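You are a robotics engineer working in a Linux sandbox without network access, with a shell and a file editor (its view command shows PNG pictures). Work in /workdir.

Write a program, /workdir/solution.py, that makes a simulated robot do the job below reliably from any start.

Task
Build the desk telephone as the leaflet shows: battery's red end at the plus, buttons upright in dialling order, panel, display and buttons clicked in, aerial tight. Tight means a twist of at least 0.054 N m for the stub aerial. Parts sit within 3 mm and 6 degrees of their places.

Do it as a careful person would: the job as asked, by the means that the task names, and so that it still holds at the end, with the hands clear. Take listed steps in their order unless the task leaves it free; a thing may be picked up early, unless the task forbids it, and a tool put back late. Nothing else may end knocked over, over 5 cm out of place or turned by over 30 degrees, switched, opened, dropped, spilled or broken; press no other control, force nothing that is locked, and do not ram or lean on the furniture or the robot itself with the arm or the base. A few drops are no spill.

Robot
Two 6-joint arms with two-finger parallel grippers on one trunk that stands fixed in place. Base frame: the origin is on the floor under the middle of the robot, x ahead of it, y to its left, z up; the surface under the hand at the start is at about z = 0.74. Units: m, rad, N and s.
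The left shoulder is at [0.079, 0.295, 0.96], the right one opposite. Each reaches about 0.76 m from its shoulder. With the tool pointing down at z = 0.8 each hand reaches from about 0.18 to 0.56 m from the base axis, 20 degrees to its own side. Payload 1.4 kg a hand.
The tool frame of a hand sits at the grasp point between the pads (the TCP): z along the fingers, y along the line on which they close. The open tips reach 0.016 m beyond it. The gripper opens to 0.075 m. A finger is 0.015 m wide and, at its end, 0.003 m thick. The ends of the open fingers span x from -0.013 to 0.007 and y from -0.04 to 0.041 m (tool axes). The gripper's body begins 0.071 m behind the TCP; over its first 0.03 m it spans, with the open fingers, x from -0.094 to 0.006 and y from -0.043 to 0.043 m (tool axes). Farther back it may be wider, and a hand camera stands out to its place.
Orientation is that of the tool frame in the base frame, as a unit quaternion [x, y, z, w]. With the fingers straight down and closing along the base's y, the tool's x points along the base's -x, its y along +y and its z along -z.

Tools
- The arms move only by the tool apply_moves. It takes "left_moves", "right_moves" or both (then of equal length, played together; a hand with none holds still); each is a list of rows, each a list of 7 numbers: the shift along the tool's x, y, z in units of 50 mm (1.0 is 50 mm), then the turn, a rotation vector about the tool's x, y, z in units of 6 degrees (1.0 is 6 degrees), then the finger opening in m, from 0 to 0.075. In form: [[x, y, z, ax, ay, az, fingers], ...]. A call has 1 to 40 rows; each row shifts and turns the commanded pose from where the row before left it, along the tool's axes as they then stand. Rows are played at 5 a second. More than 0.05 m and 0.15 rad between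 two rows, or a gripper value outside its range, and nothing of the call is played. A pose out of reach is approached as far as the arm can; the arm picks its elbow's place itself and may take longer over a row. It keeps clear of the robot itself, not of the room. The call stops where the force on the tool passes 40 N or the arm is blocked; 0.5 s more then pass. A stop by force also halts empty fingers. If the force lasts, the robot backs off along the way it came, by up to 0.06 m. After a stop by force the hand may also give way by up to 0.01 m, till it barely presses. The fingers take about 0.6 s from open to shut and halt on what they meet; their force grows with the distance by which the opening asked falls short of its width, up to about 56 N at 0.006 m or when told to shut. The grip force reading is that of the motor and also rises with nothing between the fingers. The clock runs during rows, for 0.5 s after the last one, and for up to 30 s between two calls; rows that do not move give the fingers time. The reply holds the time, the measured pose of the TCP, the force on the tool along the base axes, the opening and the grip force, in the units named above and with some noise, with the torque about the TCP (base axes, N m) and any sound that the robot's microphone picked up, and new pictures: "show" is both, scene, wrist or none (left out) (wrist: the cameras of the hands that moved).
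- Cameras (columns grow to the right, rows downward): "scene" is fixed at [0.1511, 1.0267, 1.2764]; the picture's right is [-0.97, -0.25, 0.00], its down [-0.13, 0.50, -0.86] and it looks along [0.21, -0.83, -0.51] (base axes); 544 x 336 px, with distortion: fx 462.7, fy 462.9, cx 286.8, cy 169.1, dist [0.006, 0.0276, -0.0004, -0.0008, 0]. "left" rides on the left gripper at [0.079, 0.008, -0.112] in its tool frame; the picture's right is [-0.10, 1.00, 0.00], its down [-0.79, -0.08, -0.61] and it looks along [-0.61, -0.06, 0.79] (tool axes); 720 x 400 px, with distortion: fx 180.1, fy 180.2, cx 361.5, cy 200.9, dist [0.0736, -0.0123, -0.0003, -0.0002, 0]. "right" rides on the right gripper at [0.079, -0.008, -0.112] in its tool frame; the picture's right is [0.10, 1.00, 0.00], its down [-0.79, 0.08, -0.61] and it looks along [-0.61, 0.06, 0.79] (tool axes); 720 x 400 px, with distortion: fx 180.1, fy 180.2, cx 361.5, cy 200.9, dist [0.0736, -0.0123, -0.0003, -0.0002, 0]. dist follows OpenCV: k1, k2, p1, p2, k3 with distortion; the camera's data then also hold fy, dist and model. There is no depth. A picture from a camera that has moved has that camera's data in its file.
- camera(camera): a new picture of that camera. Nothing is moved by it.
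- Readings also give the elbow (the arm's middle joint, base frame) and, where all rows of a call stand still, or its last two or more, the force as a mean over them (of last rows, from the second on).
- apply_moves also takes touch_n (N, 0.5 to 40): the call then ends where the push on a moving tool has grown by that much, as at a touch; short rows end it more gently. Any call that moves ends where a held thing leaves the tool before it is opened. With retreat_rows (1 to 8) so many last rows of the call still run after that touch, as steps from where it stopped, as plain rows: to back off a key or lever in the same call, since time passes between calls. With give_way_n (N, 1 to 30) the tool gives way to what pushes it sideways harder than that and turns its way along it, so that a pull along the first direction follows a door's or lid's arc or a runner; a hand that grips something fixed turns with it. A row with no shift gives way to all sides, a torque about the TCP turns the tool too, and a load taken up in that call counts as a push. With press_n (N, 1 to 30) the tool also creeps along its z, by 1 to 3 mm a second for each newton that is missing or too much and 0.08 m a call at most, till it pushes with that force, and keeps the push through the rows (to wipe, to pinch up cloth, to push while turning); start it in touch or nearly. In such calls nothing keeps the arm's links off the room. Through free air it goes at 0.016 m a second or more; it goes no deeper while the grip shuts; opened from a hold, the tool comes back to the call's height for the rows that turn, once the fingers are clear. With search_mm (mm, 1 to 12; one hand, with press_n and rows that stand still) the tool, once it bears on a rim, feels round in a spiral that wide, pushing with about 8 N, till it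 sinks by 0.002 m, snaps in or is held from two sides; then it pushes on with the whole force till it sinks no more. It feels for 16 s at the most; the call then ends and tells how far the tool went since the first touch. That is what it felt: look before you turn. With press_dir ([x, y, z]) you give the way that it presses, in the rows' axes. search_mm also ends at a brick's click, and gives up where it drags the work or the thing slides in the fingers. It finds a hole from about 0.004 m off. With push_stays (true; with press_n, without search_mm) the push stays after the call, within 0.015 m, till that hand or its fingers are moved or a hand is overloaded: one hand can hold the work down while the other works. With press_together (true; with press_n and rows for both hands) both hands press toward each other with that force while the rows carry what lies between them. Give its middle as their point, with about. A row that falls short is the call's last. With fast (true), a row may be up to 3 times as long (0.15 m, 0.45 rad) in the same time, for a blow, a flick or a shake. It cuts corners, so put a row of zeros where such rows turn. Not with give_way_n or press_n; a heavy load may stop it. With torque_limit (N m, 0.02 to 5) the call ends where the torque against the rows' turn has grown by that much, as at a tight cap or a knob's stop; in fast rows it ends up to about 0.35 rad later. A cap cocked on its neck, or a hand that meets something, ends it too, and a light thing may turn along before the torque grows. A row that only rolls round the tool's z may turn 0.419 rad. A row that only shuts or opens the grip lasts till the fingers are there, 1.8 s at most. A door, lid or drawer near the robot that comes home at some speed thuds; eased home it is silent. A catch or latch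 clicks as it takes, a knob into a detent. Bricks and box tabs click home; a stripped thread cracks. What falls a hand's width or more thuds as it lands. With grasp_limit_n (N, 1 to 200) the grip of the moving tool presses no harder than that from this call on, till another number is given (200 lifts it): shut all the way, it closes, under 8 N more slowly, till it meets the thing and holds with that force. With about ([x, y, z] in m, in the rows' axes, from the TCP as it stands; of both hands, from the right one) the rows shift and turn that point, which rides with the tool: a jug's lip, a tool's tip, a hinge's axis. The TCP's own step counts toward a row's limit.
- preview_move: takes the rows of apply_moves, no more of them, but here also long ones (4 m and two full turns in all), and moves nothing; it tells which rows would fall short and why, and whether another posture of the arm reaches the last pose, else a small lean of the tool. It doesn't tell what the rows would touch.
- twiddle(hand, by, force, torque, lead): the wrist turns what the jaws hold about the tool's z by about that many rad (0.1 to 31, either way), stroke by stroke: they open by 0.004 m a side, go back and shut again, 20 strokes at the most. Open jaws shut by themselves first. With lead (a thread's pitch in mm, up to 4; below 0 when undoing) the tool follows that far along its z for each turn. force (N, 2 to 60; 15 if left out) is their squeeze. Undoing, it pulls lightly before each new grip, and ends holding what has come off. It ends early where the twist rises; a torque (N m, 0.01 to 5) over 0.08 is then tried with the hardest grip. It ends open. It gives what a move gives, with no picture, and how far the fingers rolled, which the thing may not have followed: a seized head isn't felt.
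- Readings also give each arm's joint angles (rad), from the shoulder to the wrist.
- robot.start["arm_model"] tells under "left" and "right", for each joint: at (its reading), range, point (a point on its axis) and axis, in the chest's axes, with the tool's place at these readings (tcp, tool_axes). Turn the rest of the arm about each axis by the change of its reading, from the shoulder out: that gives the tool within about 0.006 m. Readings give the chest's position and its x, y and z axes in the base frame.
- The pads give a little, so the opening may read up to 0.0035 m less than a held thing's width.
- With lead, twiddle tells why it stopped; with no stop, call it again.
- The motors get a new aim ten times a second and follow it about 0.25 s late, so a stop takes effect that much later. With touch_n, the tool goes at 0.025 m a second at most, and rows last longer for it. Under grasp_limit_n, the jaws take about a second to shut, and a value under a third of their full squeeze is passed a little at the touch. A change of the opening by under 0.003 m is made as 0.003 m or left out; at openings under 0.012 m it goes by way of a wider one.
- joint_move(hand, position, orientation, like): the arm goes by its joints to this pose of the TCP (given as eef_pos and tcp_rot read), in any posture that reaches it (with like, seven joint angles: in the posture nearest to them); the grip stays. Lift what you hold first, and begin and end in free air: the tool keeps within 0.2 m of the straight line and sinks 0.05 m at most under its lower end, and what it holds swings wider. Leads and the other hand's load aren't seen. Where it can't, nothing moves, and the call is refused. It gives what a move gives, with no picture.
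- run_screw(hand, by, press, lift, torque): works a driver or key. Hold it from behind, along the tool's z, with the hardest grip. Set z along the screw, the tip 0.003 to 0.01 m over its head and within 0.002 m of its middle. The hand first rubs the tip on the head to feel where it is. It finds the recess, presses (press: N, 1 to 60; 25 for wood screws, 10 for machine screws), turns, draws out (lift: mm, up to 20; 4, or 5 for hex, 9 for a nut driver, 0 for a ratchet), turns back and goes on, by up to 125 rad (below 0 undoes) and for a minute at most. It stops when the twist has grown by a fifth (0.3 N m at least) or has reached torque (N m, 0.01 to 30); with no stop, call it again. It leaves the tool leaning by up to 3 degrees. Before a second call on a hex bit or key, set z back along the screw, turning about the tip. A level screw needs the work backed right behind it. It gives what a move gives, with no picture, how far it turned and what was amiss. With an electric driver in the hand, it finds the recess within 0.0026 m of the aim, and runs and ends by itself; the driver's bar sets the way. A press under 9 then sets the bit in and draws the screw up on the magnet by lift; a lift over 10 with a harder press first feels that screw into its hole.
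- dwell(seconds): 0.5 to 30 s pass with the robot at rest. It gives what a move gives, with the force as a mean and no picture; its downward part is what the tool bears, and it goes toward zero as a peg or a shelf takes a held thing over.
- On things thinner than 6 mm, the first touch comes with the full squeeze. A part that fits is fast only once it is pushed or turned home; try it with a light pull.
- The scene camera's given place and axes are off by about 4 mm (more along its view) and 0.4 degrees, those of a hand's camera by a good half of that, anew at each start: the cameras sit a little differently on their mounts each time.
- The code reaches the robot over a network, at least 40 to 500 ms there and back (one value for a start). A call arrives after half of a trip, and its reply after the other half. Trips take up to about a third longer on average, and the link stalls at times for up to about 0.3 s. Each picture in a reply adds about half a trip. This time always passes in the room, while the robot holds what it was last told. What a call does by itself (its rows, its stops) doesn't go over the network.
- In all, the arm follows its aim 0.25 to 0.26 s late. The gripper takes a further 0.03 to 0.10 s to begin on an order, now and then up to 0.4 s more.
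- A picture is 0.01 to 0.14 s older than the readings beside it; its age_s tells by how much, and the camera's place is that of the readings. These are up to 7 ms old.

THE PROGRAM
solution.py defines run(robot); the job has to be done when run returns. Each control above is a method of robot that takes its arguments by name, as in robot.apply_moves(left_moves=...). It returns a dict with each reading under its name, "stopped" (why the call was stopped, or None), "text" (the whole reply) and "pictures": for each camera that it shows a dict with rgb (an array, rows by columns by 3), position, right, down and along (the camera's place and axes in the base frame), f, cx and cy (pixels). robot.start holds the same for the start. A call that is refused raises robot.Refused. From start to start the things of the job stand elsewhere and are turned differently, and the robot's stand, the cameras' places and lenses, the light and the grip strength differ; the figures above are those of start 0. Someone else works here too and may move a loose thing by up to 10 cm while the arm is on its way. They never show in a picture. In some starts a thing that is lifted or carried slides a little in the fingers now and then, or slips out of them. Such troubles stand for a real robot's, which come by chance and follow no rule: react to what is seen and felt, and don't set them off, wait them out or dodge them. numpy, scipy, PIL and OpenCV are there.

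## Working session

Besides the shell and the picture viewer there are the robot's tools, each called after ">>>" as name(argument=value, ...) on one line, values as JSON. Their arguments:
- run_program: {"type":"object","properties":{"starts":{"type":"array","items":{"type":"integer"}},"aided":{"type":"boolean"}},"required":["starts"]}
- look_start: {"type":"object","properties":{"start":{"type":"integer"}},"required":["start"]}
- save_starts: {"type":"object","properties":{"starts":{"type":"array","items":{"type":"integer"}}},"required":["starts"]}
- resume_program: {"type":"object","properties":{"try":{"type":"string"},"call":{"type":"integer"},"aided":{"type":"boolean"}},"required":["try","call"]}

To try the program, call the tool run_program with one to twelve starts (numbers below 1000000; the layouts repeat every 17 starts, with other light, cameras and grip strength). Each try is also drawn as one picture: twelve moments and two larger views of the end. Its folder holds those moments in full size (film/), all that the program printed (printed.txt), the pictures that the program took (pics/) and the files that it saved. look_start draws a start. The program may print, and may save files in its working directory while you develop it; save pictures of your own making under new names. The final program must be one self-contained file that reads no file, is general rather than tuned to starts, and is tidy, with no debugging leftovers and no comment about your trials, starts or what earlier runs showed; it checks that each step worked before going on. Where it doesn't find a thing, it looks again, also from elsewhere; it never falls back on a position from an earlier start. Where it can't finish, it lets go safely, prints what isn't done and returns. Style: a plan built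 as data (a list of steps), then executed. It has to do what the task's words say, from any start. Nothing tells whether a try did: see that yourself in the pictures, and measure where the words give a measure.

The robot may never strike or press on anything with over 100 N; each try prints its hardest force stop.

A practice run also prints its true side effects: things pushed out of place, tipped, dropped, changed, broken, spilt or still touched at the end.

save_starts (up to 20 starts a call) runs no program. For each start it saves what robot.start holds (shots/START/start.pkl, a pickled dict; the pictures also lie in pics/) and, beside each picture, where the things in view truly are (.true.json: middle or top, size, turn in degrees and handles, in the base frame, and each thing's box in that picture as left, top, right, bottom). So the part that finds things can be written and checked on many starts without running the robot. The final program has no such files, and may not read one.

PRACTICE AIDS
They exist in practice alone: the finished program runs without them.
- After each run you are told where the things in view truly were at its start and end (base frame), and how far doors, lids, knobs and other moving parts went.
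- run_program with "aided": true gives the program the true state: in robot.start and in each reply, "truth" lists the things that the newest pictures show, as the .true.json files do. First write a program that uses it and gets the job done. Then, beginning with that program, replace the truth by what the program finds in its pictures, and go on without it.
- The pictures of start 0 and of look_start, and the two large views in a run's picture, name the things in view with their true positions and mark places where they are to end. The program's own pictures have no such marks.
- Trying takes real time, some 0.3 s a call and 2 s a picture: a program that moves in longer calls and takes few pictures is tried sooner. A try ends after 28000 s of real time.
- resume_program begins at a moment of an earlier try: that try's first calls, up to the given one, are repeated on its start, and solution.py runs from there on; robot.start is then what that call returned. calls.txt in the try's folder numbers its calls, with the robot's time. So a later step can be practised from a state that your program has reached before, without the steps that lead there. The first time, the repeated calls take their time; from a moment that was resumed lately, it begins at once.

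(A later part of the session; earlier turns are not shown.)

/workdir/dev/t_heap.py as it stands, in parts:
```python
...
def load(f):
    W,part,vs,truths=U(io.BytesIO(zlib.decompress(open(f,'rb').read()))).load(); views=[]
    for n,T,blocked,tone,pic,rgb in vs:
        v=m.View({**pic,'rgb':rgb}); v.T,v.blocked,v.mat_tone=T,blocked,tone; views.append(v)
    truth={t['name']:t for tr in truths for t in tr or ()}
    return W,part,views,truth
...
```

```bash
cd /workdir; grep -v "seen mat" runs/037_start29/notes.txt | awk '/DROPPED/{f=1} f' | head -16 | cut -c1-170; echo; awk '/DROPPED/{f=1} f' runs/037_start20/notes.txt | grep -v "seen mat" | head -44 | cut -c1-170; python - <<'P'
import pickle
for run,name in (('037_start29','cell'),('037_start20','one b')):
    s,log=pickle.load(open(f'/workdir/runs/{run}/rec.pkl','rb')); last=None
    for k,(n,kw,r) in enumerate(log,1):
        for t in r.get('truth') or ():
            if name in t['name'] and k>60:
                if t['centre']!=last and t['centre'][2]<0.795: print(k,t['centre'],t['yaw'],t['tilt'],end='; ')
                last=t['centre']
    print()
P
```

```text
#83 DROPPED battery [0.5  0.11 0.8 ] 
#84 TROUBLE fit the battery dropped for a test
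#92 battery 
#92 battery 0.17/0.32
#94 battery 
#94 battery 0.17/0.33
#96 battery 
#96 battery 0.13/0.28
#98 battery 
#98 battery 0.12/0.28
#127 battery 
#127 battery 
#127 battery 
#127 battery 
#127 TROUBLE fit the battery can't find the battery
#134 battery 

#305 DROPPED button 1 [0.5  0.11 0.82] 
#306 TROUBLE fit button 1 dropped for a test
#308  check button 8 0.63 [-1.49 -0.47 -1.94]
#314 button 1 0.33/0.45
#316  study button 1 [0. 0.] 5 seen
#318  study button 1 [0. 0.] 5 seen
#320  study button 8 [60.  1.] 5 seen
#322  study button * [50.  0.] 4 seen
#325  study button 2 [48.  0.] 3 seen
#327  study button * [41.  0.] 2 seen
#329  study button * [41.  0.] 2 seen
#329 hop button 1 1.14 None [0. 0.]
#332  take button 1 left lean 29 sup 0.27 [ 0.1  0.2 -0.  -0.1 -0.6 -0.9]
#332 TROUBLE fit button 1 the button 1 is not where it was
#336  check button 1 0.17 [-3.1  -6.15  0.59]
#342 button 1 0.14/0.38
#344 button 1 0.23/0.29 0.08/0.15
#348 button 1 0.11/0.28 0.08/0.26
#352 button 1 0.08/0.29 0.08/0.26
#381 button 1 0.29/0.23 0.24/0.20 0.22/0.19 0.22/0.22
#383 button 1 0.22/0.19 0.22/0.23 0.22/0.26 0.22/0.23
#388 button 1 0.20/0.27 0.18/0.19 0.18/0.17 0.18/0.19
#393 button 1 0.21/0.20 0.20/0.27 0.19/0.15 0.18/0.18
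#393 TROUBLE fit button 1 can't find the button 1
#402 button 1 0.31/0.27 0.28/0.37 0.27/0.29
#404  study button 1 [0. 0.] 1 seen
#406  study button 1 [0. 0.] 1 seen
#406  study button 1 [0. 0.] 1 no view
#406 hop button 1 2.62 94 [0. 0.]
#409  take button 1 right lean 28 sup 0.50 [-5.1  2.3 -0.  -0.  -0.   3.6]
#412 TROUBLE fit button 1 the fingers missed the button 1
#416  check button 1 0.04 [-2.29  5.59  0.42]
#424 button 1 0.32/0.40 0.10/0.23
#426  study button 1 [0. 0.] 1 seen
#428  study button 1 [0. 0.] 1 seen
#428 hop button 1 0.07 None [0. 0.]
#430  take button 1 left lean 3 sup 0.37 [-5.5  1.   0.1 -0.1  1.3  0.6]
#430 TROUBLE fit button 1 the button 1 is not where it was
#434  check button 1 0.12 [-7.37  2.71 -0.56]
#440 button 1 0.12/0.33
#442 button 1 0.16/0.29
#444 button 1 0.10/0.22
#446 button 1 0.09/0.25
#475 button 1 0.28/0.34 0.24/0.21 0.22/0.22 0.22/0.22
61 [0.42, 0.219, 0.752] 78.0 0; 81 [0.423, 0.219, 0.774] 79.0 1; 83 [0.464, 0.106, 0.757] 110.0 180; 
61 [0.454, 0.109, 0.758] -180.0 0; 61 [0.428, -0.218, 0.753] -85.0 90; 62 [0.454, 0.109, 0.758] -180.0 0; 62 [0.428, -0.218, 0.753] -85.0 90; 63 [0.454, 0.109, 0.758] -180.0 0; 63 [0.428, -0.218, 0.753] -85.0 90; 64 [0.454, 0.109, 0.758] -180.0 0; 64 [0.428, -0.218, 0.753] -85.0 90; 65 [0.454, 0.109, 0.758] -180.0 0; 65 [0.428, -0.218, 0.753] -85.0 90; 66 [0.454, 0.109, 0.758] -180.0 0; 66 [0.428, -0.218, 0.753] -85.0 90; 67 [0.454, 0.109, 0.758] -180.0 0; 67 [0.428, -0.218, 0.753] -85.0 90; 68 [0.454, 0.109, 0.758] -180.0 0; 68 [0.428, -0.218, 0.753] -85.0 90; 69 [0.454, 0.109, 0.758] -180.0 0; 69 [0.428, -0.218, 0.753] -85.0 90; 70 [0.454, 0.109, 0.758] -180.0 0; 70 [0.428, -0.218, 0.753] -85.0 90; 71 [0.454, 0.109, 0.758] -180.0 0; 71 [0.428, -0.218, 0.753] -85.0 90; 72 [0.454, 0.109, 0.758] -180.0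 0; 112 [0.428, -0.218, 0.753] -85.0 90; 113 [0.454, 0.109, 0.758] -180.0 0; 113 [0.428, -0.218, 0.753] -85.0 90; 114 [0.454, 0.109, 0.758] -180.0 0; 114 [0.428, -0.218, 0.753] -85.0 90; 115 [0.454, 0.109, 0.758] -180.0 0; 115 [0.428, -0.218, 0.753] -85.0 90; 116 [0.454, 0.109, 0.758] -180.0 0; 116 [0.428, -0.218, 0.753] -85.0 90; 117 [0.454, 0.109, 0.758] -180.0 0; 117 [0.428, -0.218, 0.753] -85.0 90; 118 [0.454, 0.109, 0.758] -180.0 0; 118 [0.428, -0.218, 0.753] -85.0 90; 119 [0.454, 0.109, 0.758] -180.0 0; 119 [0.428, -0.218, 0.753] -85.0 90; 120 [0.454, 0.109, 0.758] -180.0 0; 120 [0.428, -0.218, 0.753] -85.0 90; 121 [0.454, 0.109, 0.758] -180.0 0; 121 [0.428, -0.218, 0.753] -85.0 90; 122 [0.454, 0.109, 0.758] -180.0 0; 122 [0.428, -0.218, 0.753] -85.0 90; 123 [0.454, 0.109, 0.758] -180.0 0; 123 [0.428, -0.218, 0.753] -85.0 90; 124 [0.454, 0.109, 0.758] -180.0 0; 124 [0.428, -0.218, 0.753] -85.0 90; 125 [0.454, 0.109, 0.758] -180.0 0; 125 [0.428, -0.218, 0.753] -85.0 90; 126 [0.454, 0.109, 0.758] -180.0 0; 126 [0.428, -0.218, 0.753] -85.0 90; 127 [0.454, 0.109, 0.758] -180.0 0; 127 [0.428, -0.218, 0.753] -85.0 90; 128 [0.454, 0.109, 0.758] -180.0 0; 128 [0.428, -0.218, 0.753] -85.0 90; 129 [0.454, 0.109, 0.758] -180.0 0; 129 [0.428, -0.218, 0.753] -85.0 90; 130 [0.454, 0.109, 0.758] -180.0 0; 130 [0.428, -0.218, 0.753] -85.0 90; 131 [0.454, 0.109, 0.758] -180.0 0; 131 [0.428, -0.218, 0.753] -85.0 90; 132 [0.454, 0.109, 0.758] -180.0 0; 132 [0.428, -0.218, 0.753] -85.0 90; 133 [0.454, 0.109, 0.758] -180.0 0; 133 [0.428, -0.218, 0.753] -85.0 90; 134 [0.454, 0.109, 0.758] -180.0 0; 134 [0.428, -0.218, 0.753] -85.0 90; 135 [0.454, 0.109, 0.758] -180.0 0; 162 [0.428, -0.218, 0.753] -85.0 90; 163 [0.454, 0.109, 0.758] -180.0 0; 163 [0.428, -0.218, 0.753] -85.0 90; 164 [0.454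, 0.109, 0.758] -180.0 0; 164 [0.428, -0.218, 0.753] -85.0 90; 165 [0.454, 0.109, 0.758] -180.0 0; 165 [0.428, -0.218, 0.753] -85.0 90; 166 [0.454, 0.109, 0.758] -180.0 0; 166 [0.428, -0.218, 0.753] -85.0 90; 167 [0.454, 0.109, 0.758] -180.0 0; 167 [0.428, -0.218, 0.753] -85.0 90; 168 [0.454, 0.109, 0.758] -180.0 0; 168 [0.428, -0.218, 0.753] -85.0 90; 169 [0.454, 0.109, 0.758] -180.0 0; 169 [0.428, -0.218, 0.753] -85.0 90; 170 [0.454, 0.109, 0.758] -180.0 0; 170 [0.428, -0.218, 0.753] -85.0 90; 171 [0.454, 0.109, 0.758] -180.0 0; 171 [0.428, -0.218, 0.753] -85.0 90; 172 [0.454, 0.109, 0.758] -180.0 0; 172 [0.428, -0.218, 0.753] -85.0 90; 173 [0.454, 0.109, 0.758] -180.0 0; 173 [0.428, -0.218, 0.753] -85.0 90; 174 [0.454, 0.109, 0.758] -180.0 0; 174 [0.428, -0.218, 0.753] -85.0 90; 175 [0.454, 0.109, 0.758] -180.0 0; 175 [0.428, -0.218, 0.753] -85.0 90; 176 [0.454, 0.109, 0.758] -180.0 0; 176 [0.428, -0.218, 0.753] -85.0 90; 177 [0.454, 0.109, 0.758] -180.0 0; 177 [0.428, -0.218, 0.753] -85.0 90; 178 [0.454, 0.109, 0.758] -180.0 0; 178 [0.428, -0.218, 0.753] -85.0 90; 179 [0.454, 0.109, 0.758] -180.0 0; 179 [0.428, -0.218, 0.753] -85.0 90; 180 [0.454, 0.109, 0.758] -180.0 0; 180 [0.428, -0.218, 0.753] -85.0 90; 181 [0.454, 0.109, 0.758] -180.0 0; 181 [0.428, -0.218, 0.753] -85.0 90; 182 [0.454, 0.109, 0.758] -180.0 0; 182 [0.428, -0.218, 0.753] -85.0 90; 183 [0.454, 0.109, 0.758] -180.0 0; 183 [0.428, -0.218, 0.753] -85.0 90; 184 [0.454, 0.109, 0.758] -180.0 0; 184 [0.428, -0.218, 0.753] -85.0 90; 185 [0.454, 0.109, 0.758] -180.0 0; 185 [0.428, -0.218, 0.753] -85.0 90; 186 [0.454, 0.109, 0.758] -180.0 0; 186 [0.428, -0.218, 0.753] -85.0 90; 187 [0.454, 0.109, 0.758] -180.0 0; 187 [0.428, -0.218, 0.753] -85.0 90; 188 [0.454, 0.109, 0.758] -180.0 0; 188 [0.428, -0.218, 0.753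] -85.0 90; 189 [0.454, 0.109, 0.758] -180.0 0; 189 [0.428, -0.218, 0.753] -85.0 90; 190 [0.454, 0.109, 0.758] -180.0 0; 190 [0.428, -0.218, 0.753] -85.0 90; 191 [0.454, 0.109, 0.758] -180.0 0; 191 [0.428, -0.218, 0.753] -85.0 90; 192 [0.454, 0.109, 0.758] -180.0 0; 192 [0.428, -0.218, 0.753] -85.0 90; 193 [0.454, 0.109, 0.758] -180.0 0; 193 [0.428, -0.218, 0.753] -85.0 90; 194 [0.454, 0.109, 0.758] -180.0 0; 194 [0.428, -0.218, 0.753] -85.0 90; 195 [0.454, 0.109, 0.758] -180.0 0; 195 [0.428, -0.218, 0.753] -85.0 90; 196 [0.454, 0.109, 0.758] -180.0 0; 196 [0.428, -0.218, 0.753] -85.0 90; 197 [0.454, 0.109, 0.758] -180.0 0; 197 [0.428, -0.218, 0.753] -85.0 90; 198 [0.454, 0.109, 0.758] -180.0 0; 198 [0.428, -0.218, 0.753] -85.0 90; 199 [0.454, 0.109, 0.758] -180.0 0; 199 [0.428, -0.218, 0.753] -85.0 90; 200 [0.454, 0.109, 0.758] -180.0 0; 200 [0.428, -0.218, 0.753] -85.0 90; 201 [0.454, 0.109, 0.758] -180.0 0; 201 [0.428, -0.218, 0.753] -85.0 90; 202 [0.454, 0.109, 0.758] -180.0 0; 202 [0.428, -0.218, 0.753] -85.0 90; 203 [0.454, 0.109, 0.758] -180.0 0; 203 [0.428, -0.218, 0.753] -85.0 90; 204 [0.454, 0.109, 0.758] -180.0 0; 204 [0.428, -0.218, 0.753] -85.0 90; 205 [0.454, 0.109, 0.758] -180.0 0; 205 [0.428, -0.218, 0.753] -85.0 90; 206 [0.454, 0.109, 0.758] -180.0 0; 206 [0.428, -0.218, 0.753] -85.0 90; 207 [0.454, 0.109, 0.758] -180.0 0; 207 [0.428, -0.218, 0.753] -85.0 90; 208 [0.454, 0.109, 0.758] -180.0 0; 208 [0.428, -0.218, 0.753] -85.0 90; 209 [0.454, 0.109, 0.758] -180.0 0; 209 [0.428, -0.218, 0.753] -85.0 90; 210 [0.454, 0.109, 0.758] -180.0 0; 210 [0.428, -0.218, 0.753] -85.0 90; 211 [0.454, 0.109, 0.758] -180.0 0; 211 [0.428, -0.218, 0.753] -85.0 90; 212 [0.454, 0.109, 0.758] -180.0 0; 212 [0.428, -0.218, 0.753] -85.0 90; 213 [0.454, 0.109, 0.758] -180.0 0; 213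 [0.428, -0.218, 0.753] -85.0 90; 214 [0.454, 0.109, 0.758] -180.0 0; 214 [0.428, -0.218, 0.753] -85.0 90; 215 [0.454, 0.109, 0.758] -180.0 0; 215 [0.428, -0.218, 0.753] -85.0 90; 216 [0.454, 0.109, 0.758] -180.0 0; 216 [0.428, -0.218, 0.753] -85.0 90; 217 [0.454, 0.109, 0.758] -180.0 0; 217 [0.428, -0.218, 0.753] -85.0 90; 218 [0.454, 0.109, 0.758] -180.0 0; 218 [0.428, -0.218, 0.753] -85.0 90; 219 [0.454, 0.109, 0.758] -180.0 0; 219 [0.428, -0.218, 0.753] -85.0 90; 220 [0.454, 0.109, 0.758] -180.0 0; 220 [0.428, -0.218, 0.753] -85.0 90; 221 [0.454, 0.109, 0.758] -180.0 0; 221 [0.428, -0.218, 0.753] -85.0 90; 222 [0.454, 0.109, 0.758] -180.0 0; 222 [0.428, -0.218, 0.753] -85.0 90; 223 [0.454, 0.109, 0.758] -180.0 0; 223 [0.428, -0.218, 0.753] -85.0 90; 224 [0.454, 0.109, 0.758] -180.0 0; 224 [0.428, -0.218, 0.753] -85.0 90; 225 [0.454, 0.109, 0.758] -180.0 0; 225 [0.428, -0.218, 0.753] -85.0 90; 226 [0.454, 0.109, 0.758] -180.0 0; 226 [0.428, -0.218, 0.753] -85.0 90; 227 [0.454, 0.109, 0.758] -180.0 0; 227 [0.428, -0.218, 0.753] -85.0 90; 228 [0.454, 0.109, 0.758] -180.0 0; 228 [0.428, -0.218, 0.753] -85.0 90; 229 [0.454, 0.109, 0.758] -180.0 0; 229 [0.428, -0.218, 0.753] -85.0 90; 230 [0.454, 0.109, 0.758] -180.0 0; 230 [0.428, -0.218, 0.753] -85.0 90; 231 [0.454, 0.109, 0.758] -180.0 0; 231 [0.428, -0.218, 0.753] -85.0 90; 232 [0.454, 0.109, 0.758] -180.0 0; 232 [0.428, -0.218, 0.753] -85.0 90; 233 [0.454, 0.109, 0.758] -180.0 0; 233 [0.428, -0.218, 0.753] -85.0 90; 234 [0.454, 0.109, 0.758] -180.0 0; 234 [0.428, -0.218, 0.753] -85.0 90; 235 [0.454, 0.109, 0.758] -180.0 0; 235 [0.428, -0.218, 0.753] -85.0 90; 236 [0.454, 0.109, 0.758] -180.0 0; 236 [0.428, -0.218, 0.753] -85.0 90; 237 [0.454, 0.109, 0.758] -180.0 0; 237 [0.428, -0.218, 0.753] -85.0 90; 238 [0.454, 0.109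, 0.758] -180.0 0; 238 [0.428, -0.218, 0.753] -85.0 90; 239 [0.454, 0.109, 0.758] -180.0 0; 239 [0.428, -0.218, 0.753] -85.0 90; 240 [0.454, 0.109, 0.758] -180.0 0; 240 [0.428, -0.218, 0.753] -85.0 90; 241 [0.454, 0.109, 0.758] -180.0 0; 241 [0.428, -0.218, 0.753] -85.0 90; 242 [0.454, 0.109, 0.758] -180.0 0; 242 [0.428, -0.218, 0.753] -85.0 90; 243 [0.454, 0.109, 0.758] -180.0 0; 243 [0.428, -0.218, 0.753] -85.0 90; 244 [0.454, 0.109, 0.758] -180.0 0; 244 [0.428, -0.218, 0.753] -85.0 90; 245 [0.454, 0.109, 0.758] -180.0 0; 245 [0.428, -0.218, 0.753] -85.0 90; 246 [0.454, 0.109, 0.758] -180.0 0; 246 [0.428, -0.218, 0.753] -85.0 90; 247 [0.454, 0.109, 0.758] -180.0 0; 247 [0.428, -0.218, 0.753] -85.0 90; 248 [0.454, 0.109, 0.758] -180.0 0; 248 [0.428, -0.218, 0.753] -85.0 90; 249 [0.454, 0.109, 0.758] -180.0 0; 249 [0.428, -0.218, 0.753] -85.0 90; 250 [0.454, 0.109, 0.758] -180.0 0; 250 [0.428, -0.218, 0.753] -85.0 90; 251 [0.454, 0.109, 0.758] -180.0 0; 251 [0.428, -0.218, 0.753] -85.0 90; 252 [0.454, 0.109, 0.758] -180.0 0; 252 [0.428, -0.218, 0.753] -85.0 90; 253 [0.454, 0.109, 0.758] -180.0 0; 253 [0.428, -0.218, 0.753] -85.0 90; 254 [0.454, 0.109, 0.758] -180.0 0; 254 [0.428, -0.218, 0.753] -85.0 90; 255 [0.454, 0.109, 0.758] -180.0 0; 255 [0.428, -0.218, 0.753] -85.0 90; 256 [0.454, 0.109, 0.758] -180.0 0; 256 [0.428, -0.218, 0.753] -85.0 90; 257 [0.454, 0.109, 0.758] -180.0 0; 257 [0.428, -0.218, 0.753] -85.0 90; 258 [0.454, 0.109, 0.758] -180.0 0; 258 [0.428, -0.218, 0.753] -85.0 90; 259 [0.454, 0.109, 0.758] -180.0 0; 259 [0.428, -0.218, 0.753] -85.0 90; 260 [0.454, 0.109, 0.758] -180.0 0; 260 [0.428, -0.218, 0.753] -85.0 90; 261 [0.454, 0.109, 0.758] -180.0 0; 261 [0.428, -0.218, 0.753] -85.0 90; 262 [0.454, 0.109, 0.758] -180.0 0; 262 [0.428, -0.218, 0.753] -85.0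 90; 263 [0.454, 0.109, 0.758] -180.0 0; 263 [0.428, -0.218, 0.753] -85.0 90; 264 [0.454, 0.109, 0.758] -180.0 0; 264 [0.428, -0.218, 0.753] -85.0 90; 265 [0.454, 0.109, 0.758] -180.0 0; 265 [0.428, -0.218, 0.753] -85.0 90; 266 [0.454, 0.109, 0.758] -180.0 0; 266 [0.428, -0.218, 0.753] -85.0 90; 267 [0.454, 0.109, 0.758] -180.0 0; 267 [0.428, -0.218, 0.753] -85.0 90; 268 [0.454, 0.109, 0.758] -180.0 0; 268 [0.428, -0.218, 0.753] -85.0 90; 269 [0.454, 0.109, 0.758] -180.0 0; 269 [0.428, -0.218, 0.753] -85.0 90; 270 [0.454, 0.109, 0.758] -180.0 0; 270 [0.428, -0.218, 0.753] -85.0 90; 271 [0.454, 0.109, 0.758] -180.0 0; 271 [0.428, -0.218, 0.753] -85.0 90; 272 [0.454, 0.109, 0.758] -180.0 0; 272 [0.428, -0.218, 0.753] -85.0 90; 273 [0.454, 0.109, 0.758] -180.0 0; 273 [0.428, -0.218, 0.753] -85.0 90; 274 [0.454, 0.109, 0.758] -180.0 0; 274 [0.428, -0.218, 0.753] -85.0 90; 275 [0.454, 0.109, 0.758] -180.0 0; 275 [0.428, -0.218, 0.753] -85.0 90; 276 [0.454, 0.109, 0.758] -180.0 0; 276 [0.428, -0.218, 0.753] -85.0 90; 277 [0.454, 0.109, 0.758] -180.0 0; 277 [0.428, -0.218, 0.753] -85.0 90; 278 [0.454, 0.109, 0.758] -180.0 0; 278 [0.428, -0.218, 0.753] -85.0 90; 279 [0.454, 0.109, 0.758] -180.0 0; 279 [0.428, -0.218, 0.753] -85.0 90; 280 [0.454, 0.109, 0.758] -180.0 0; 280 [0.428, -0.218, 0.753] -85.0 90; 281 [0.454, 0.109, 0.758] -180.0 0; 281 [0.428, -0.218, 0.753] -85.0 90; 282 [0.454, 0.109, 0.758] -180.0 0; 282 [0.428, -0.218, 0.753] -85.0 90; 283 [0.454, 0.109, 0.758] -180.0 0; 283 [0.428, -0.218, 0.753] -85.0 90; 284 [0.454, 0.109, 0.758] -180.0 0; 284 [0.428, -0.217, 0.754] -83.0 90; 285 [0.454, 0.109, 0.758] -180.0 0; 285 [0.428, -0.217, 0.754] -83.0 90; 286 [0.454, 0.109, 0.758] -180.0 0; 286 [0.433, -0.216, 0.78] -83.0 91; 287 [0.454, 0.109, 0.758] -180.0 0; 287 [0.405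, -0.053, 0.777] -160.0 22; 288 [0.454, 0.109, 0.758] -180.0 0; 288 [0.405, -0.053, 0.777] -160.0 22; 289 [0.454, 0.109, 0.758] -180.0 0; 289 [0.405, -0.05, 0.761] -160.0 21; 290 [0.454, 0.109, 0.758] -180.0 0; 290 [0.405, -0.05, 0.757] -160.0 21; 291 [0.454, 0.109, 0.758] -180.0 0; 291 [0.407, -0.053, 0.754] -160.0 0; 292 [0.454, 0.109, 0.758] -180.0 0; 292 [0.407, -0.053, 0.754] -160.0 0; 293 [0.454, 0.109, 0.758] -180.0 0; 293 [0.407, -0.053, 0.754] -160.0 0; 294 [0.454, 0.109, 0.758] -180.0 0; 294 [0.407, -0.053, 0.754] -160.0 0; 295 [0.454, 0.109, 0.758] -180.0 0; 295 [0.407, -0.053, 0.754] -160.0 0; 296 [0.454, 0.109, 0.758] -180.0 0; 296 [0.407, -0.053, 0.754] -160.0 0; 297 [0.454, 0.109, 0.758] -180.0 0; 297 [0.407, -0.053, 0.754] -160.0 0; 298 [0.454, 0.109, 0.758] -180.0 0; 298 [0.407, -0.053, 0.754] -160.0 0; 299 [0.454, 0.109, 0.758] -180.0 0; 299 [0.407, -0.053, 0.754] -160.0 0; 300 [0.454, 0.109, 0.758] -180.0 0; 300 [0.407, -0.053, 0.754] -160.0 0; 301 [0.454, 0.109, 0.758] -180.0 0; 301 [0.407, -0.054, 0.755] -161.0 0; 302 [0.4< truncated 5550 characters >.114, 0.788] -178.0 0; 380 [0.454, 0.109, 0.758] -180.0 0; 380 [0.469, 0.114, 0.788] -178.0 0; 381 [0.454, 0.109, 0.758] -180.0 0; 381 [0.469, 0.114, 0.788] -178.0 0; 382 [0.454, 0.109, 0.758] -180.0 0; 382 [0.469, 0.114, 0.788] -178.0 0; 383 [0.454, 0.109, 0.758] -180.0 0; 383 [0.469, 0.114, 0.788] -178.0 0; 384 [0.454, 0.109, 0.758] -180.0 0; 384 [0.469, 0.114, 0.788] -178.0 0; 385 [0.454, 0.109, 0.758] -180.0 0; 385 [0.469, 0.114, 0.788] -178.0 0; 386 [0.454, 0.109, 0.758] -180.0 0; 386 [0.469, 0.114, 0.788] -178.0 0; 387 [0.454, 0.109, 0.758] -180.0 0; 387 [0.469, 0.114, 0.788] -178.0 0; 388 [0.454, 0.109, 0.758] -180.0 0; 388 [0.469, 0.114, 0.788] -178.0 0; 389 [0.454, 0.109, 0.758] -180.0 0; 389 [0.469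, 0.114, 0.788] -178.0 0; 390 [0.454, 0.109, 0.758] -180.0 0; 390 [0.469, 0.114, 0.788] -178.0 0; 391 [0.454, 0.109, 0.758] -180.0 0; 391 [0.469, 0.114, 0.788] -178.0 0; 392 [0.454, 0.109, 0.758] -180.0 0; 392 [0.469, 0.114, 0.788] -178.0 0; 393 [0.454, 0.109, 0.758] -180.0 0; 393 [0.469, 0.114, 0.788] -178.0 0; 394 [0.454, 0.109, 0.758] -180.0 0; 394 [0.469, 0.114, 0.788] -178.0 0; 395 [0.454, 0.109, 0.758] -180.0 0; 395 [0.469, 0.114, 0.788] -178.0 0; 396 [0.454, 0.109, 0.758] -180.0 0; 396 [0.469, 0.114, 0.788] -178.0 0; 397 [0.454, 0.109, 0.758] -180.0 0; 397 [0.469, 0.114, 0.788] -178.0 0; 398 [0.454, 0.109, 0.758] -180.0 0; 398 [0.469, 0.114, 0.788] -178.0 0; 399 [0.454, 0.109, 0.758] -180.0 0; 399 [0.469, 0.114, 0.788] -178.0 0; 400 [0.454, 0.109, 0.758] -180.0 0; 400 [0.469, 0.114, 0.788] -178.0 0; 401 [0.454, 0.109, 0.758] -180.0 0; 401 [0.469, 0.114, 0.788] -178.0 0; 402 [0.454, 0.109, 0.758] -180.0 0; 402 [0.469, 0.114, 0.788] -178.0 0; 403 [0.454, 0.109, 0.758] -180.0 0; 403 [0.469, 0.114, 0.788] -178.0 0; 404 [0.454, 0.109, 0.758] -180.0 0; 404 [0.469, 0.114, 0.788] -178.0 0; 405 [0.454, 0.109, 0.758] -180.0 0; 405 [0.469, 0.114, 0.788] -178.0 0; 406 [0.454, 0.109, 0.758] -180.0 0; 406 [0.469, 0.114, 0.788] -178.0 0; 407 [0.454, 0.109, 0.758] -180.0 0; 407 [0.469, 0.114, 0.788] -178.0 0; 408 [0.454, 0.109, 0.758] -180.0 0; 408 [0.469, 0.114, 0.788] -178.0 0; 409 [0.454, 0.109, 0.758] -180.0 0; 409 [0.469, 0.114, 0.788] -178.0 0; 410 [0.454, 0.109, 0.758] -180.0 0; 410 [0.469, 0.114, 0.788] -178.0 0; 411 [0.454, 0.109, 0.758] -180.0 0; 411 [0.469, 0.114, 0.788] -178.0 0; 412 [0.454, 0.109, 0.758] -180.0 0; 412 [0.469, 0.114, 0.788] -178.0 0; 413 [0.454, 0.109, 0.758] -180.0 0; 413 [0.469, 0.114, 0.788] -178.0 0; 414 [0.454, 0.109, 0.758] -180.0 0; 414 [0.469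, 0.114, 0.788] -178.0 0; 415 [0.454, 0.109, 0.758] -180.0 0; 415 [0.469, 0.114, 0.788] -178.0 0; 416 [0.454, 0.109, 0.758] -180.0 0; 416 [0.469, 0.114, 0.788] -178.0 0; 417 [0.454, 0.109, 0.758] -180.0 0; 417 [0.469, 0.114, 0.788] -178.0 0; 418 [0.454, 0.109, 0.758] -180.0 0; 418 [0.469, 0.114, 0.788] -178.0 0; 419 [0.454, 0.109, 0.758] -180.0 0; 419 [0.469, 0.114, 0.788] -178.0 0; 420 [0.454, 0.109, 0.758] -180.0 0; 420 [0.469, 0.114, 0.788] -178.0 0; 421 [0.454, 0.109, 0.758] -180.0 0; 421 [0.469, 0.114, 0.788] -178.0 0; 422 [0.454, 0.109, 0.758] -180.0 0; 422 [0.469, 0.114, 0.788] -178.0 0; 423 [0.454, 0.109, 0.758] -180.0 0; 423 [0.469, 0.114, 0.788] -178.0 0; 424 [0.454, 0.109, 0.758] -180.0 0; 424 [0.469, 0.114, 0.788] -178.0 0; 425 [0.454, 0.109, 0.758] -180.0 0; 425 [0.469, 0.114, 0.788] -178.0 0; 426 [0.454, 0.109, 0.758] -180.0 0; 426 [0.469, 0.114, 0.788] -178.0 0; 427 [0.454, 0.109, 0.758] -180.0 0; 427 [0.469, 0.114, 0.788] -178.0 0; 428 [0.454, 0.109, 0.758] -180.0 0; 428 [0.469, 0.114, 0.788] -178.0 0; 429 [0.454, 0.109, 0.758] -180.0 0; 429 [0.469, 0.114, 0.788] -178.0 0; 430 [0.454, 0.109, 0.758] -180.0 0; 430 [0.469, 0.114, 0.788] -178.0 0; 431 [0.454, 0.109, 0.758] -180.0 0; 431 [0.469, 0.114, 0.788] -178.0 0; 432 [0.454, 0.109, 0.758] -180.0 0; 432 [0.469, 0.114, 0.788] -178.0 0; 433 [0.454, 0.109, 0.758] -180.0 0; 433 [0.469, 0.114, 0.788] -178.0 0; 434 [0.454, 0.109, 0.758] -180.0 0; 434 [0.469, 0.114, 0.788] -178.0 0; 435 [0.454, 0.109, 0.758] -180.0 0; 435 [0.469, 0.114, 0.788] -178.0 0; 436 [0.454, 0.109, 0.758] -180.0 0; 436 [0.469, 0.114, 0.788] -178.0 0; 437 [0.454, 0.109, 0.758] -180.0 0; 437 [0.469, 0.114, 0.788] -178.0 0; 438 [0.454, 0.109, 0.758] -180.0 0; 438 [0.469, 0.114, 0.788] -178.0 0; 439 [0.454, 0.109, 0.758] -180.0 0; 439 [0.469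, 0.114, 0.788] -178.0 0; 440 [0.454, 0.109, 0.758] -180.0 0; 440 [0.469, 0.114, 0.788] -178.0 0; 441 [0.454, 0.109, 0.758] -180.0 0; 441 [0.469, 0.114, 0.788] -178.0 0; 442 [0.454, 0.109, 0.758] -180.0 0; 442 [0.469, 0.114, 0.788] -178.0 0; 443 [0.454, 0.109, 0.758] -180.0 0; 443 [0.469, 0.114, 0.788] -178.0 0; 444 [0.454, 0.109, 0.758] -180.0 0; 444 [0.469, 0.114, 0.788] -178.0 0; 445 [0.454, 0.109, 0.758] -180.0 0; 445 [0.469, 0.114, 0.788] -178.0 0; 446 [0.454, 0.109, 0.758] -180.0 0; 446 [0.469, 0.114, 0.788] -178.0 0; 447 [0.454, 0.109, 0.758] -180.0 0; 447 [0.469, 0.114, 0.788] -178.0 0; 448 [0.454, 0.109, 0.758] -180.0 0; 448 [0.469, 0.114, 0.788] -178.0 0; 449 [0.454, 0.109, 0.758] -180.0 0; 449 [0.469, 0.114, 0.788] -178.0 0; 450 [0.454, 0.109, 0.758] -180.0 0; 450 [0.469, 0.114, 0.788] -178.0 0; 451 [0.454, 0.109, 0.758] -180.0 0; 451 [0.469, 0.114, 0.788] -178.0 0; 452 [0.454, 0.109, 0.758] -180.0 0; 452 [0.469, 0.114, 0.788] -178.0 0; 453 [0.454, 0.109, 0.758] -180.0 0; 453 [0.469, 0.114, 0.788] -178.0 0; 454 [0.454, 0.109, 0.758] -180.0 0; 454 [0.469, 0.114, 0.788] -178.0 0; 455 [0.454, 0.109, 0.758] -180.0 0; 455 [0.469, 0.114, 0.788] -178.0 0; 456 [0.454, 0.109, 0.758] -180.0 0; 456 [0.469, 0.114, 0.788] -178.0 0; 457 [0.454, 0.109, 0.758] -180.0 0; 457 [0.469, 0.114, 0.788] -178.0 0; 458 [0.454, 0.109, 0.758] -180.0 0; 458 [0.469, 0.114, 0.788] -178.0 0; 459 [0.454, 0.109, 0.758] -180.0 0; 459 [0.469, 0.114, 0.788] -178.0 0; 460 [0.454, 0.109, 0.758] -180.0 0; 460 [0.469, 0.114, 0.788] -178.0 0; 461 [0.454, 0.109, 0.758] -180.0 0; 461 [0.469, 0.114, 0.788] -178.0 0; 462 [0.454, 0.109, 0.758] -180.0 0; 462 [0.469, 0.114, 0.788] -178.0 0; 463 [0.454, 0.109, 0.758] -180.0 0; 463 [0.469, 0.114, 0.788] -178.0 0; 464 [0.454, 0.109, 0.758] -180.0 0; 464 [0.469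, 0.114, 0.788] -178.0 0; 465 [0.454, 0.109, 0.758] -180.0 0; 465 [0.469, 0.114, 0.788] -178.0 0; 466 [0.454, 0.109, 0.758] -180.0 0; 466 [0.469, 0.114, 0.788] -178.0 0; 467 [0.454, 0.109, 0.758] -180.0 0; 467 [0.469, 0.114, 0.788] -178.0 0; 468 [0.454, 0.109, 0.758] -180.0 0; 468 [0.469, 0.114, 0.788] -178.0 0; 469 [0.454, 0.109, 0.758] -180.0 0; 469 [0.469, 0.114, 0.788] -178.0 0; 470 [0.454, 0.109, 0.758] -180.0 0; 470 [0.469, 0.114, 0.788] -178.0 0; 471 [0.454, 0.109, 0.758] -180.0 0; 471 [0.469, 0.114, 0.788] -178.0 0; 472 [0.454, 0.109, 0.758] -180.0 0; 472 [0.469, 0.114, 0.788] -178.0 0; 473 [0.454, 0.109, 0.758] -180.0 0; 473 [0.469, 0.114, 0.788] -178.0 0; 474 [0.454, 0.109, 0.758] -180.0 0; 474 [0.469, 0.114, 0.788] -178.0 0; 475 [0.454, 0.109, 0.758] -180.0 0; 475 [0.469, 0.114, 0.788] -178.0 0; 476 [0.454, 0.109, 0.758] -180.0 0; 476 [0.469, 0.114, 0.788] -178.0 0; 477 [0.454, 0.109, 0.758] -180.0 0; 477 [0.469, 0.114, 0.788] -178.0 0; 478 [0.454, 0.109, 0.758] -180.0 0; 478 [0.469, 0.114, 0.788] -178.0 0; 479 [0.454, 0.109, 0.758] -180.0 0; 479 [0.469, 0.114, 0.788] -178.0 0; 480 [0.454, 0.109, 0.758] -180.0 0; 480 [0.469, 0.114, 0.788] -178.0 0; 481 [0.454, 0.109, 0.758] -180.0 0; 481 [0.469, 0.114, 0.788] -178.0 0; 482 [0.454, 0.109, 0.758] -180.0 0; 482 [0.469, 0.114, 0.788] -178.0 0; 483 [0.454, 0.109, 0.758] -180.0 0; 483 [0.469, 0.114, 0.788] -178.0 0; 484 [0.454, 0.109, 0.758] -180.0 0; 484 [0.469, 0.114, 0.788] -178.0 0; 485 [0.454, 0.109, 0.758] -180.0 0; 485 [0.469, 0.114, 0.788] -178.0 0; 486 [0.454, 0.109, 0.758] -180.0 0; 486 [0.469, 0.114, 0.788] -178.0 0; 487 [0.454, 0.109, 0.758] -180.0 0; 492 [0.469, 0.114, 0.788] -178.0 0; 493 [0.454, 0.109, 0.758] -180.0 0; 493 [0.469, 0.114, 0.788] -178.0 0; 494 [0.454, 0.109, 0.758] -180.0 0; 494 [0.469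, 0.114, 0.788] -178.0 0; 495 [0.454, 0.109, 0.758] -180.0 0; 495 [0.469, 0.114, 0.788] -178.0 0; 496 [0.454, 0.109, 0.758] -180.0 0; 496 [0.469, 0.114, 0.788] -178.0 0; 497 [0.454, 0.109, 0.758] -180.0 0; 497 [0.469, 0.114, 0.788] -178.0 0; 498 [0.454, 0.109, 0.758] -180.0 0; 500 [0.469, 0.114, 0.788] -178.0 0; 501 [0.454, 0.109, 0.758] -180.0 0; 501 [0.469, 0.114, 0.788] -178.0 0; 502 [0.454, 0.109, 0.758] -180.0 0; 502 [0.469, 0.114, 0.788] -178.0 0; 503 [0.454, 0.109, 0.758] -180.0 0; 503 [0.469, 0.114, 0.788] -178.0 0; 504 [0.454, 0.109, 0.758] -180.0 0; 504 [0.469, 0.114, 0.788] -178.0 0; 505 [0.454, 0.109, 0.758] -180.0 0; 505 [0.469, 0.114, 0.788] -178.0 0; 506 [0.454, 0.109, 0.758] -180.0 0; 506 [0.469, 0.114, 0.788] -178.0 0; 507 [0.454, 0.109, 0.758] -180.0 0; 507 [0.469, 0.114, 0.788] -178.0 0; 508 [0.454, 0.109, 0.758] -180.0 0; 510 [0.469, 0.114, 0.788] -178.0 0; 511 [0.454, 0.109, 0.758] -180.0 0; 511 [0.469, 0.114, 0.788] -178.0 0; 512 [0.454, 0.109, 0.758] -180.0 0; 514 [0.469, 0.114, 0.788] -178.0 0; 515 [0.454, 0.109, 0.758] -180.0 0; 515 [0.469, 0.114, 0.788] -178.0 0; 516 [0.454, 0.109, 0.758] -180.0 0; 516 [0.469, 0.114, 0.788] -178.0 0; 517 [0.454, 0.109, 0.758] -180.0 0; 517 [0.469, 0.114, 0.788] -178.0 0; 518 [0.454, 0.109, 0.758] -180.0 0; 518 [0.469, 0.114, 0.788] -178.0 0; 519 [0.454, 0.109, 0.758] -180.0 0; 519 [0.469, 0.114, 0.788] -178.0 0; 520 [0.454, 0.109, 0.758] -180.0 0; 520 [0.469, 0.114, 0.788] -178.0 0; 521 [0.454, 0.109, 0.758] -180.0 0; 521 [0.469, 0.114, 0.788] -178.0 0; 522 [0.454, 0.109, 0.758] -180.0 0; 522 [0.469, 0.114, 0.788] -178.0 0; 523 [0.454, 0.109, 0.758] -180.0 0; 523 [0.469, 0.114, 0.788] -178.0 0; 524 [0.454, 0.109, 0.758] -180.0 0; 524 [0.469, 0.114, 0.788] -178.0 0; 525 [0.454, 0.109, 0.758] -180.0 0; 525 [0.469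, 0.114, 0.788] -178.0 0; 526 [0.454, 0.109, 0.758] -180.0 0; 526 [0.469, 0.114, 0.788] -178.0 0; 527 [0.454, 0.109, 0.758] -180.0 0; 527 [0.469, 0.114, 0.788] -178.0 0; 528 [0.454, 0.109, 0.758] -180.0 0; 528 [0.469, 0.114, 0.788] -178.0 0; 529 [0.454, 0.109, 0.758] -180.0 0; 529 [0.469, 0.114, 0.788] -178.0 0; 530 [0.454, 0.109, 0.758] -180.0 0; 530 [0.469, 0.114, 0.788] -178.0 0; 531 [0.454, 0.109, 0.758] -180.0 0; 531 [0.469, 0.114, 0.788] -178.0 0; 532 [0.454, 0.109, 0.758] -180.0 0; 532 [0.469, 0.114, 0.788] -178.0 0; 533 [0.454, 0.109, 0.758] -180.0 0; 533 [0.469, 0.114, 0.788] -178.0 0; 534 [0.454, 0.109, 0.758] -180.0 0; 534 [0.469, 0.114, 0.788] -178.0 0; 535 [0.454, 0.109, 0.758] -180.0 0; 535 [0.469, 0.114, 0.788] -178.0 0; 536 [0.454, 0.109, 0.758] -180.0 0; 536 [0.469, 0.114, 0.788] -178.0 0; 537 [0.454, 0.109, 0.758] -180.0 0; 537 [0.469, 0.114, 0.788] -178.0 0; 538 [0.454, 0.109, 0.758] -180.0 0; 538 [0.469, 0.114, 0.788] -178.0 0; 539 [0.454, 0.109, 0.758] -180.0 0; 539 [0.469, 0.114, 0.788] -178.0 0; 540 [0.454, 0.109, 0.758] -180.0 0; 540 [0.469, 0.114, 0.788] -178.0 0; 541 [0.454, 0.109, 0.758] -180.0 0; 541 [0.469, 0.114, 0.788] -178.0 0; 542 [0.454, 0.109, 0.758] -180.0 0; 542 [0.469, 0.114, 0.788] -178.0 0; 543 [0.454, 0.109, 0.758] -180.0 0; 548 [0.469, 0.114, 0.788] -178.0 0; 549 [0.454, 0.109, 0.758] -180.0 0; 549 [0.469, 0.114, 0.788] -178.0 0; 550 [0.454, 0.109, 0.758] -180.0 0; 550 [0.469, 0.114, 0.788] -178.0 0; 551 [0.454, 0.109, 0.758] -180.0 0; 551 [0.469, 0.114, 0.788] -178.0 0; 552 [0.454, 0.109, 0.758] -180.0 0; 552 [0.469, 0.114, 0.788] -178.0 0; 553 [0.454, 0.109, 0.758] -180.0 0; 553 [0.469, 0.114, 0.788] -178.0 0; 554 [0.454, 0.109, 0.758] -180.0 0; 556 [0.469, 0.114, 0.788] -178.0 0; 557 [0.454, 0.109, 0.758] -180.0 0; 557 [0.469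, 0.114, 0.788] -178.0 0; 558 [0.454, 0.109, 0.758] -180.0 0; 560 [0.469, 0.114, 0.788] -178.0 0; 561 [0.454, 0.109, 0.758] -180.0 0; 561 [0.469, 0.114, 0.788] -178.0 0; 562 [0.454, 0.109, 0.758] -180.0 0; 564 [0.469, 0.114, 0.788] -178.0 0; 565 [0.454, 0.109, 0.758] -180.0 0; 565 [0.469, 0.114, 0.788] -178.0 0; 566 [0.454, 0.109, 0.758] -180.0 0; 568 [0.469, 0.114, 0.788] -178.0 0; 569 [0.454, 0.109, 0.758] -180.0 0; 569 [0.469, 0.114, 0.788] -178.0 0; 570 [0.454, 0.109, 0.758] -180.0 0; 570 [0.469, 0.114, 0.788] -178.0 0; 571 [0.454, 0.109, 0.758] -180.0 0; 571 [0.469, 0.114, 0.788] -178.0 0; 572 [0.454, 0.109, 0.758] -180.0 0; 572 [0.469, 0.114, 0.788] -178.0 0; 573 [0.454, 0.109, 0.758] -180.0 0; 573 [0.469, 0.114, 0.788] -178.0 0; 574 [0.454, 0.109, 0.758] -180.0 0; 574 [0.469, 0.114, 0.788] -178.0 0; 575 [0.454, 0.109, 0.758] -180.0 0; 575 [0.469, 0.114, 0.788] -178.0 0; 576 [0.454, 0.109, 0.758] -180.0 0; 576 [0.469, 0.114, 0.788] -178.0 0; 577 [0.454, 0.109, 0.758] -180.0 0; 577 [0.469, 0.114, 0.788] -178.0 0; 578 [0.454, 0.109, 0.758] -180.0 0; 578 [0.469, 0.114, 0.788] -178.0 0; 579 [0.454, 0.109, 0.758] -180.0 0; 579 [0.469, 0.114, 0.788] -178.0 0; 580 [0.454, 0.109, 0.758] -180.0 0; 580 [0.469, 0.114, 0.788] -178.0 0; 581 [0.454, 0.109, 0.758] -180.0 0; 581 [0.469, 0.114, 0.788] -178.0 0; 582 [0.454, 0.109, 0.758] -180.0 0; 582 [0.469, 0.114, 0.788] -178.0 0; 583 [0.454, 0.109, 0.758] -180.0 0; 583 [0.469, 0.114, 0.788] -178.0 0; 584 [0.454, 0.109, 0.758] -180.0 0; 584 [0.469, 0.114, 0.788] -178.0 0; 585 [0.454, 0.109, 0.758] -180.0 0; 585 [0.469, 0.114, 0.788] -178.0 0; 586 [0.454, 0.109, 0.758] -180.0 0; 586 [0.469, 0.114, 0.788] -178.0 0; 587 [0.454, 0.109, 0.758] -180.0 0; 587 [0.469, 0.114, 0.788] -178.0 0; 588 [0.454, 0.109, 0.758] -180.0 0; 588 [0.469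, 0.114, 0.788] -178.0 0; 589 [0.454, 0.109, 0.758] -180.0 0; 589 [0.469, 0.114, 0.788] -178.0 0; 590 [0.454, 0.109, 0.758] -180.0 0; 590 [0.469, 0.114, 0.788] -178.0 0; 591 [0.454, 0.109, 0.758] -180.0 0; 591 [0.469, 0.114, 0.788] -178.0 0; 592 [0.454, 0.109, 0.758] -180.0 0; 592 [0.469, 0.114, 0.788] -178.0 0; 593 [0.454, 0.109, 0.758] -180.0 0; 593 [0.469, 0.114, 0.788] -178.0 0; 594 [0.454, 0.109, 0.758] -180.0 0; 594 [0.469, 0.114, 0.788] -178.0 0; 595 [0.454, 0.109, 0.758] -180.0 0; 595 [0.469, 0.114, 0.788] -178.0 0; 596 [0.454, 0.109, 0.758] -180.0 0; 596 [0.469, 0.114, 0.788] -178.0 0; 597 [0.454, 0.109, 0.758] -180.0 0; 597 [0.469, 0.114, 0.788] -178.0 0; 598 [0.454, 0.109, 0.758] -180.0 0; 598 [0.469, 0.114, 0.788] -178.0 0; 599 [0.454, 0.109, 0.758] -180.0 0; 602 [0.469, 0.114, 0.788] -178.0 0; 603 [0.454, 0.109, 0.758] -180.0 0; 603 [0.469, 0.114, 0.788] -178.0 0; 604 [0.454, 0.109, 0.758] -180.0 0; 604 [0.469, 0.114, 0.788] -178.0 0; 605 [0.454, 0.109, 0.758] -180.0 0; 605 [0.469, 0.114, 0.788] -178.0 0; 606 [0.454, 0.109, 0.758] -180.0 0; 606 [0.469, 0.114, 0.788] -178.0 0; 607 [0.454, 0.109, 0.758] -180.0 0; 607 [0.469, 0.114, 0.788] -178.0 0; 608 [0.454, 0.109, 0.758] -180.0 0; 610 [0.469, 0.114, 0.788] -178.0 0; 611 [0.454, 0.109, 0.758] -180.0 0; 611 [0.469, 0.114, 0.788] -178.0 0; 612 [0.454, 0.109, 0.758] -180.0 0; 618 [0.469, 0.114, 0.788] -178.0 0; 619 [0.454, 0.109, 0.758] -180.0 0; 619 [0.469, 0.114, 0.788] -178.0 0; 620 [0.454, 0.109, 0.758] -180.0 0; 620 [0.469, 0.114, 0.788] -178.0 0; 621 [0.454, 0.109, 0.758] -180.0 0; 621 [0.469, 0.114, 0.788] -178.0 0; 622 [0.454, 0.109, 0.758] -180.0 0; 622 [0.469, 0.114, 0.788] -178.0 0; 
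```

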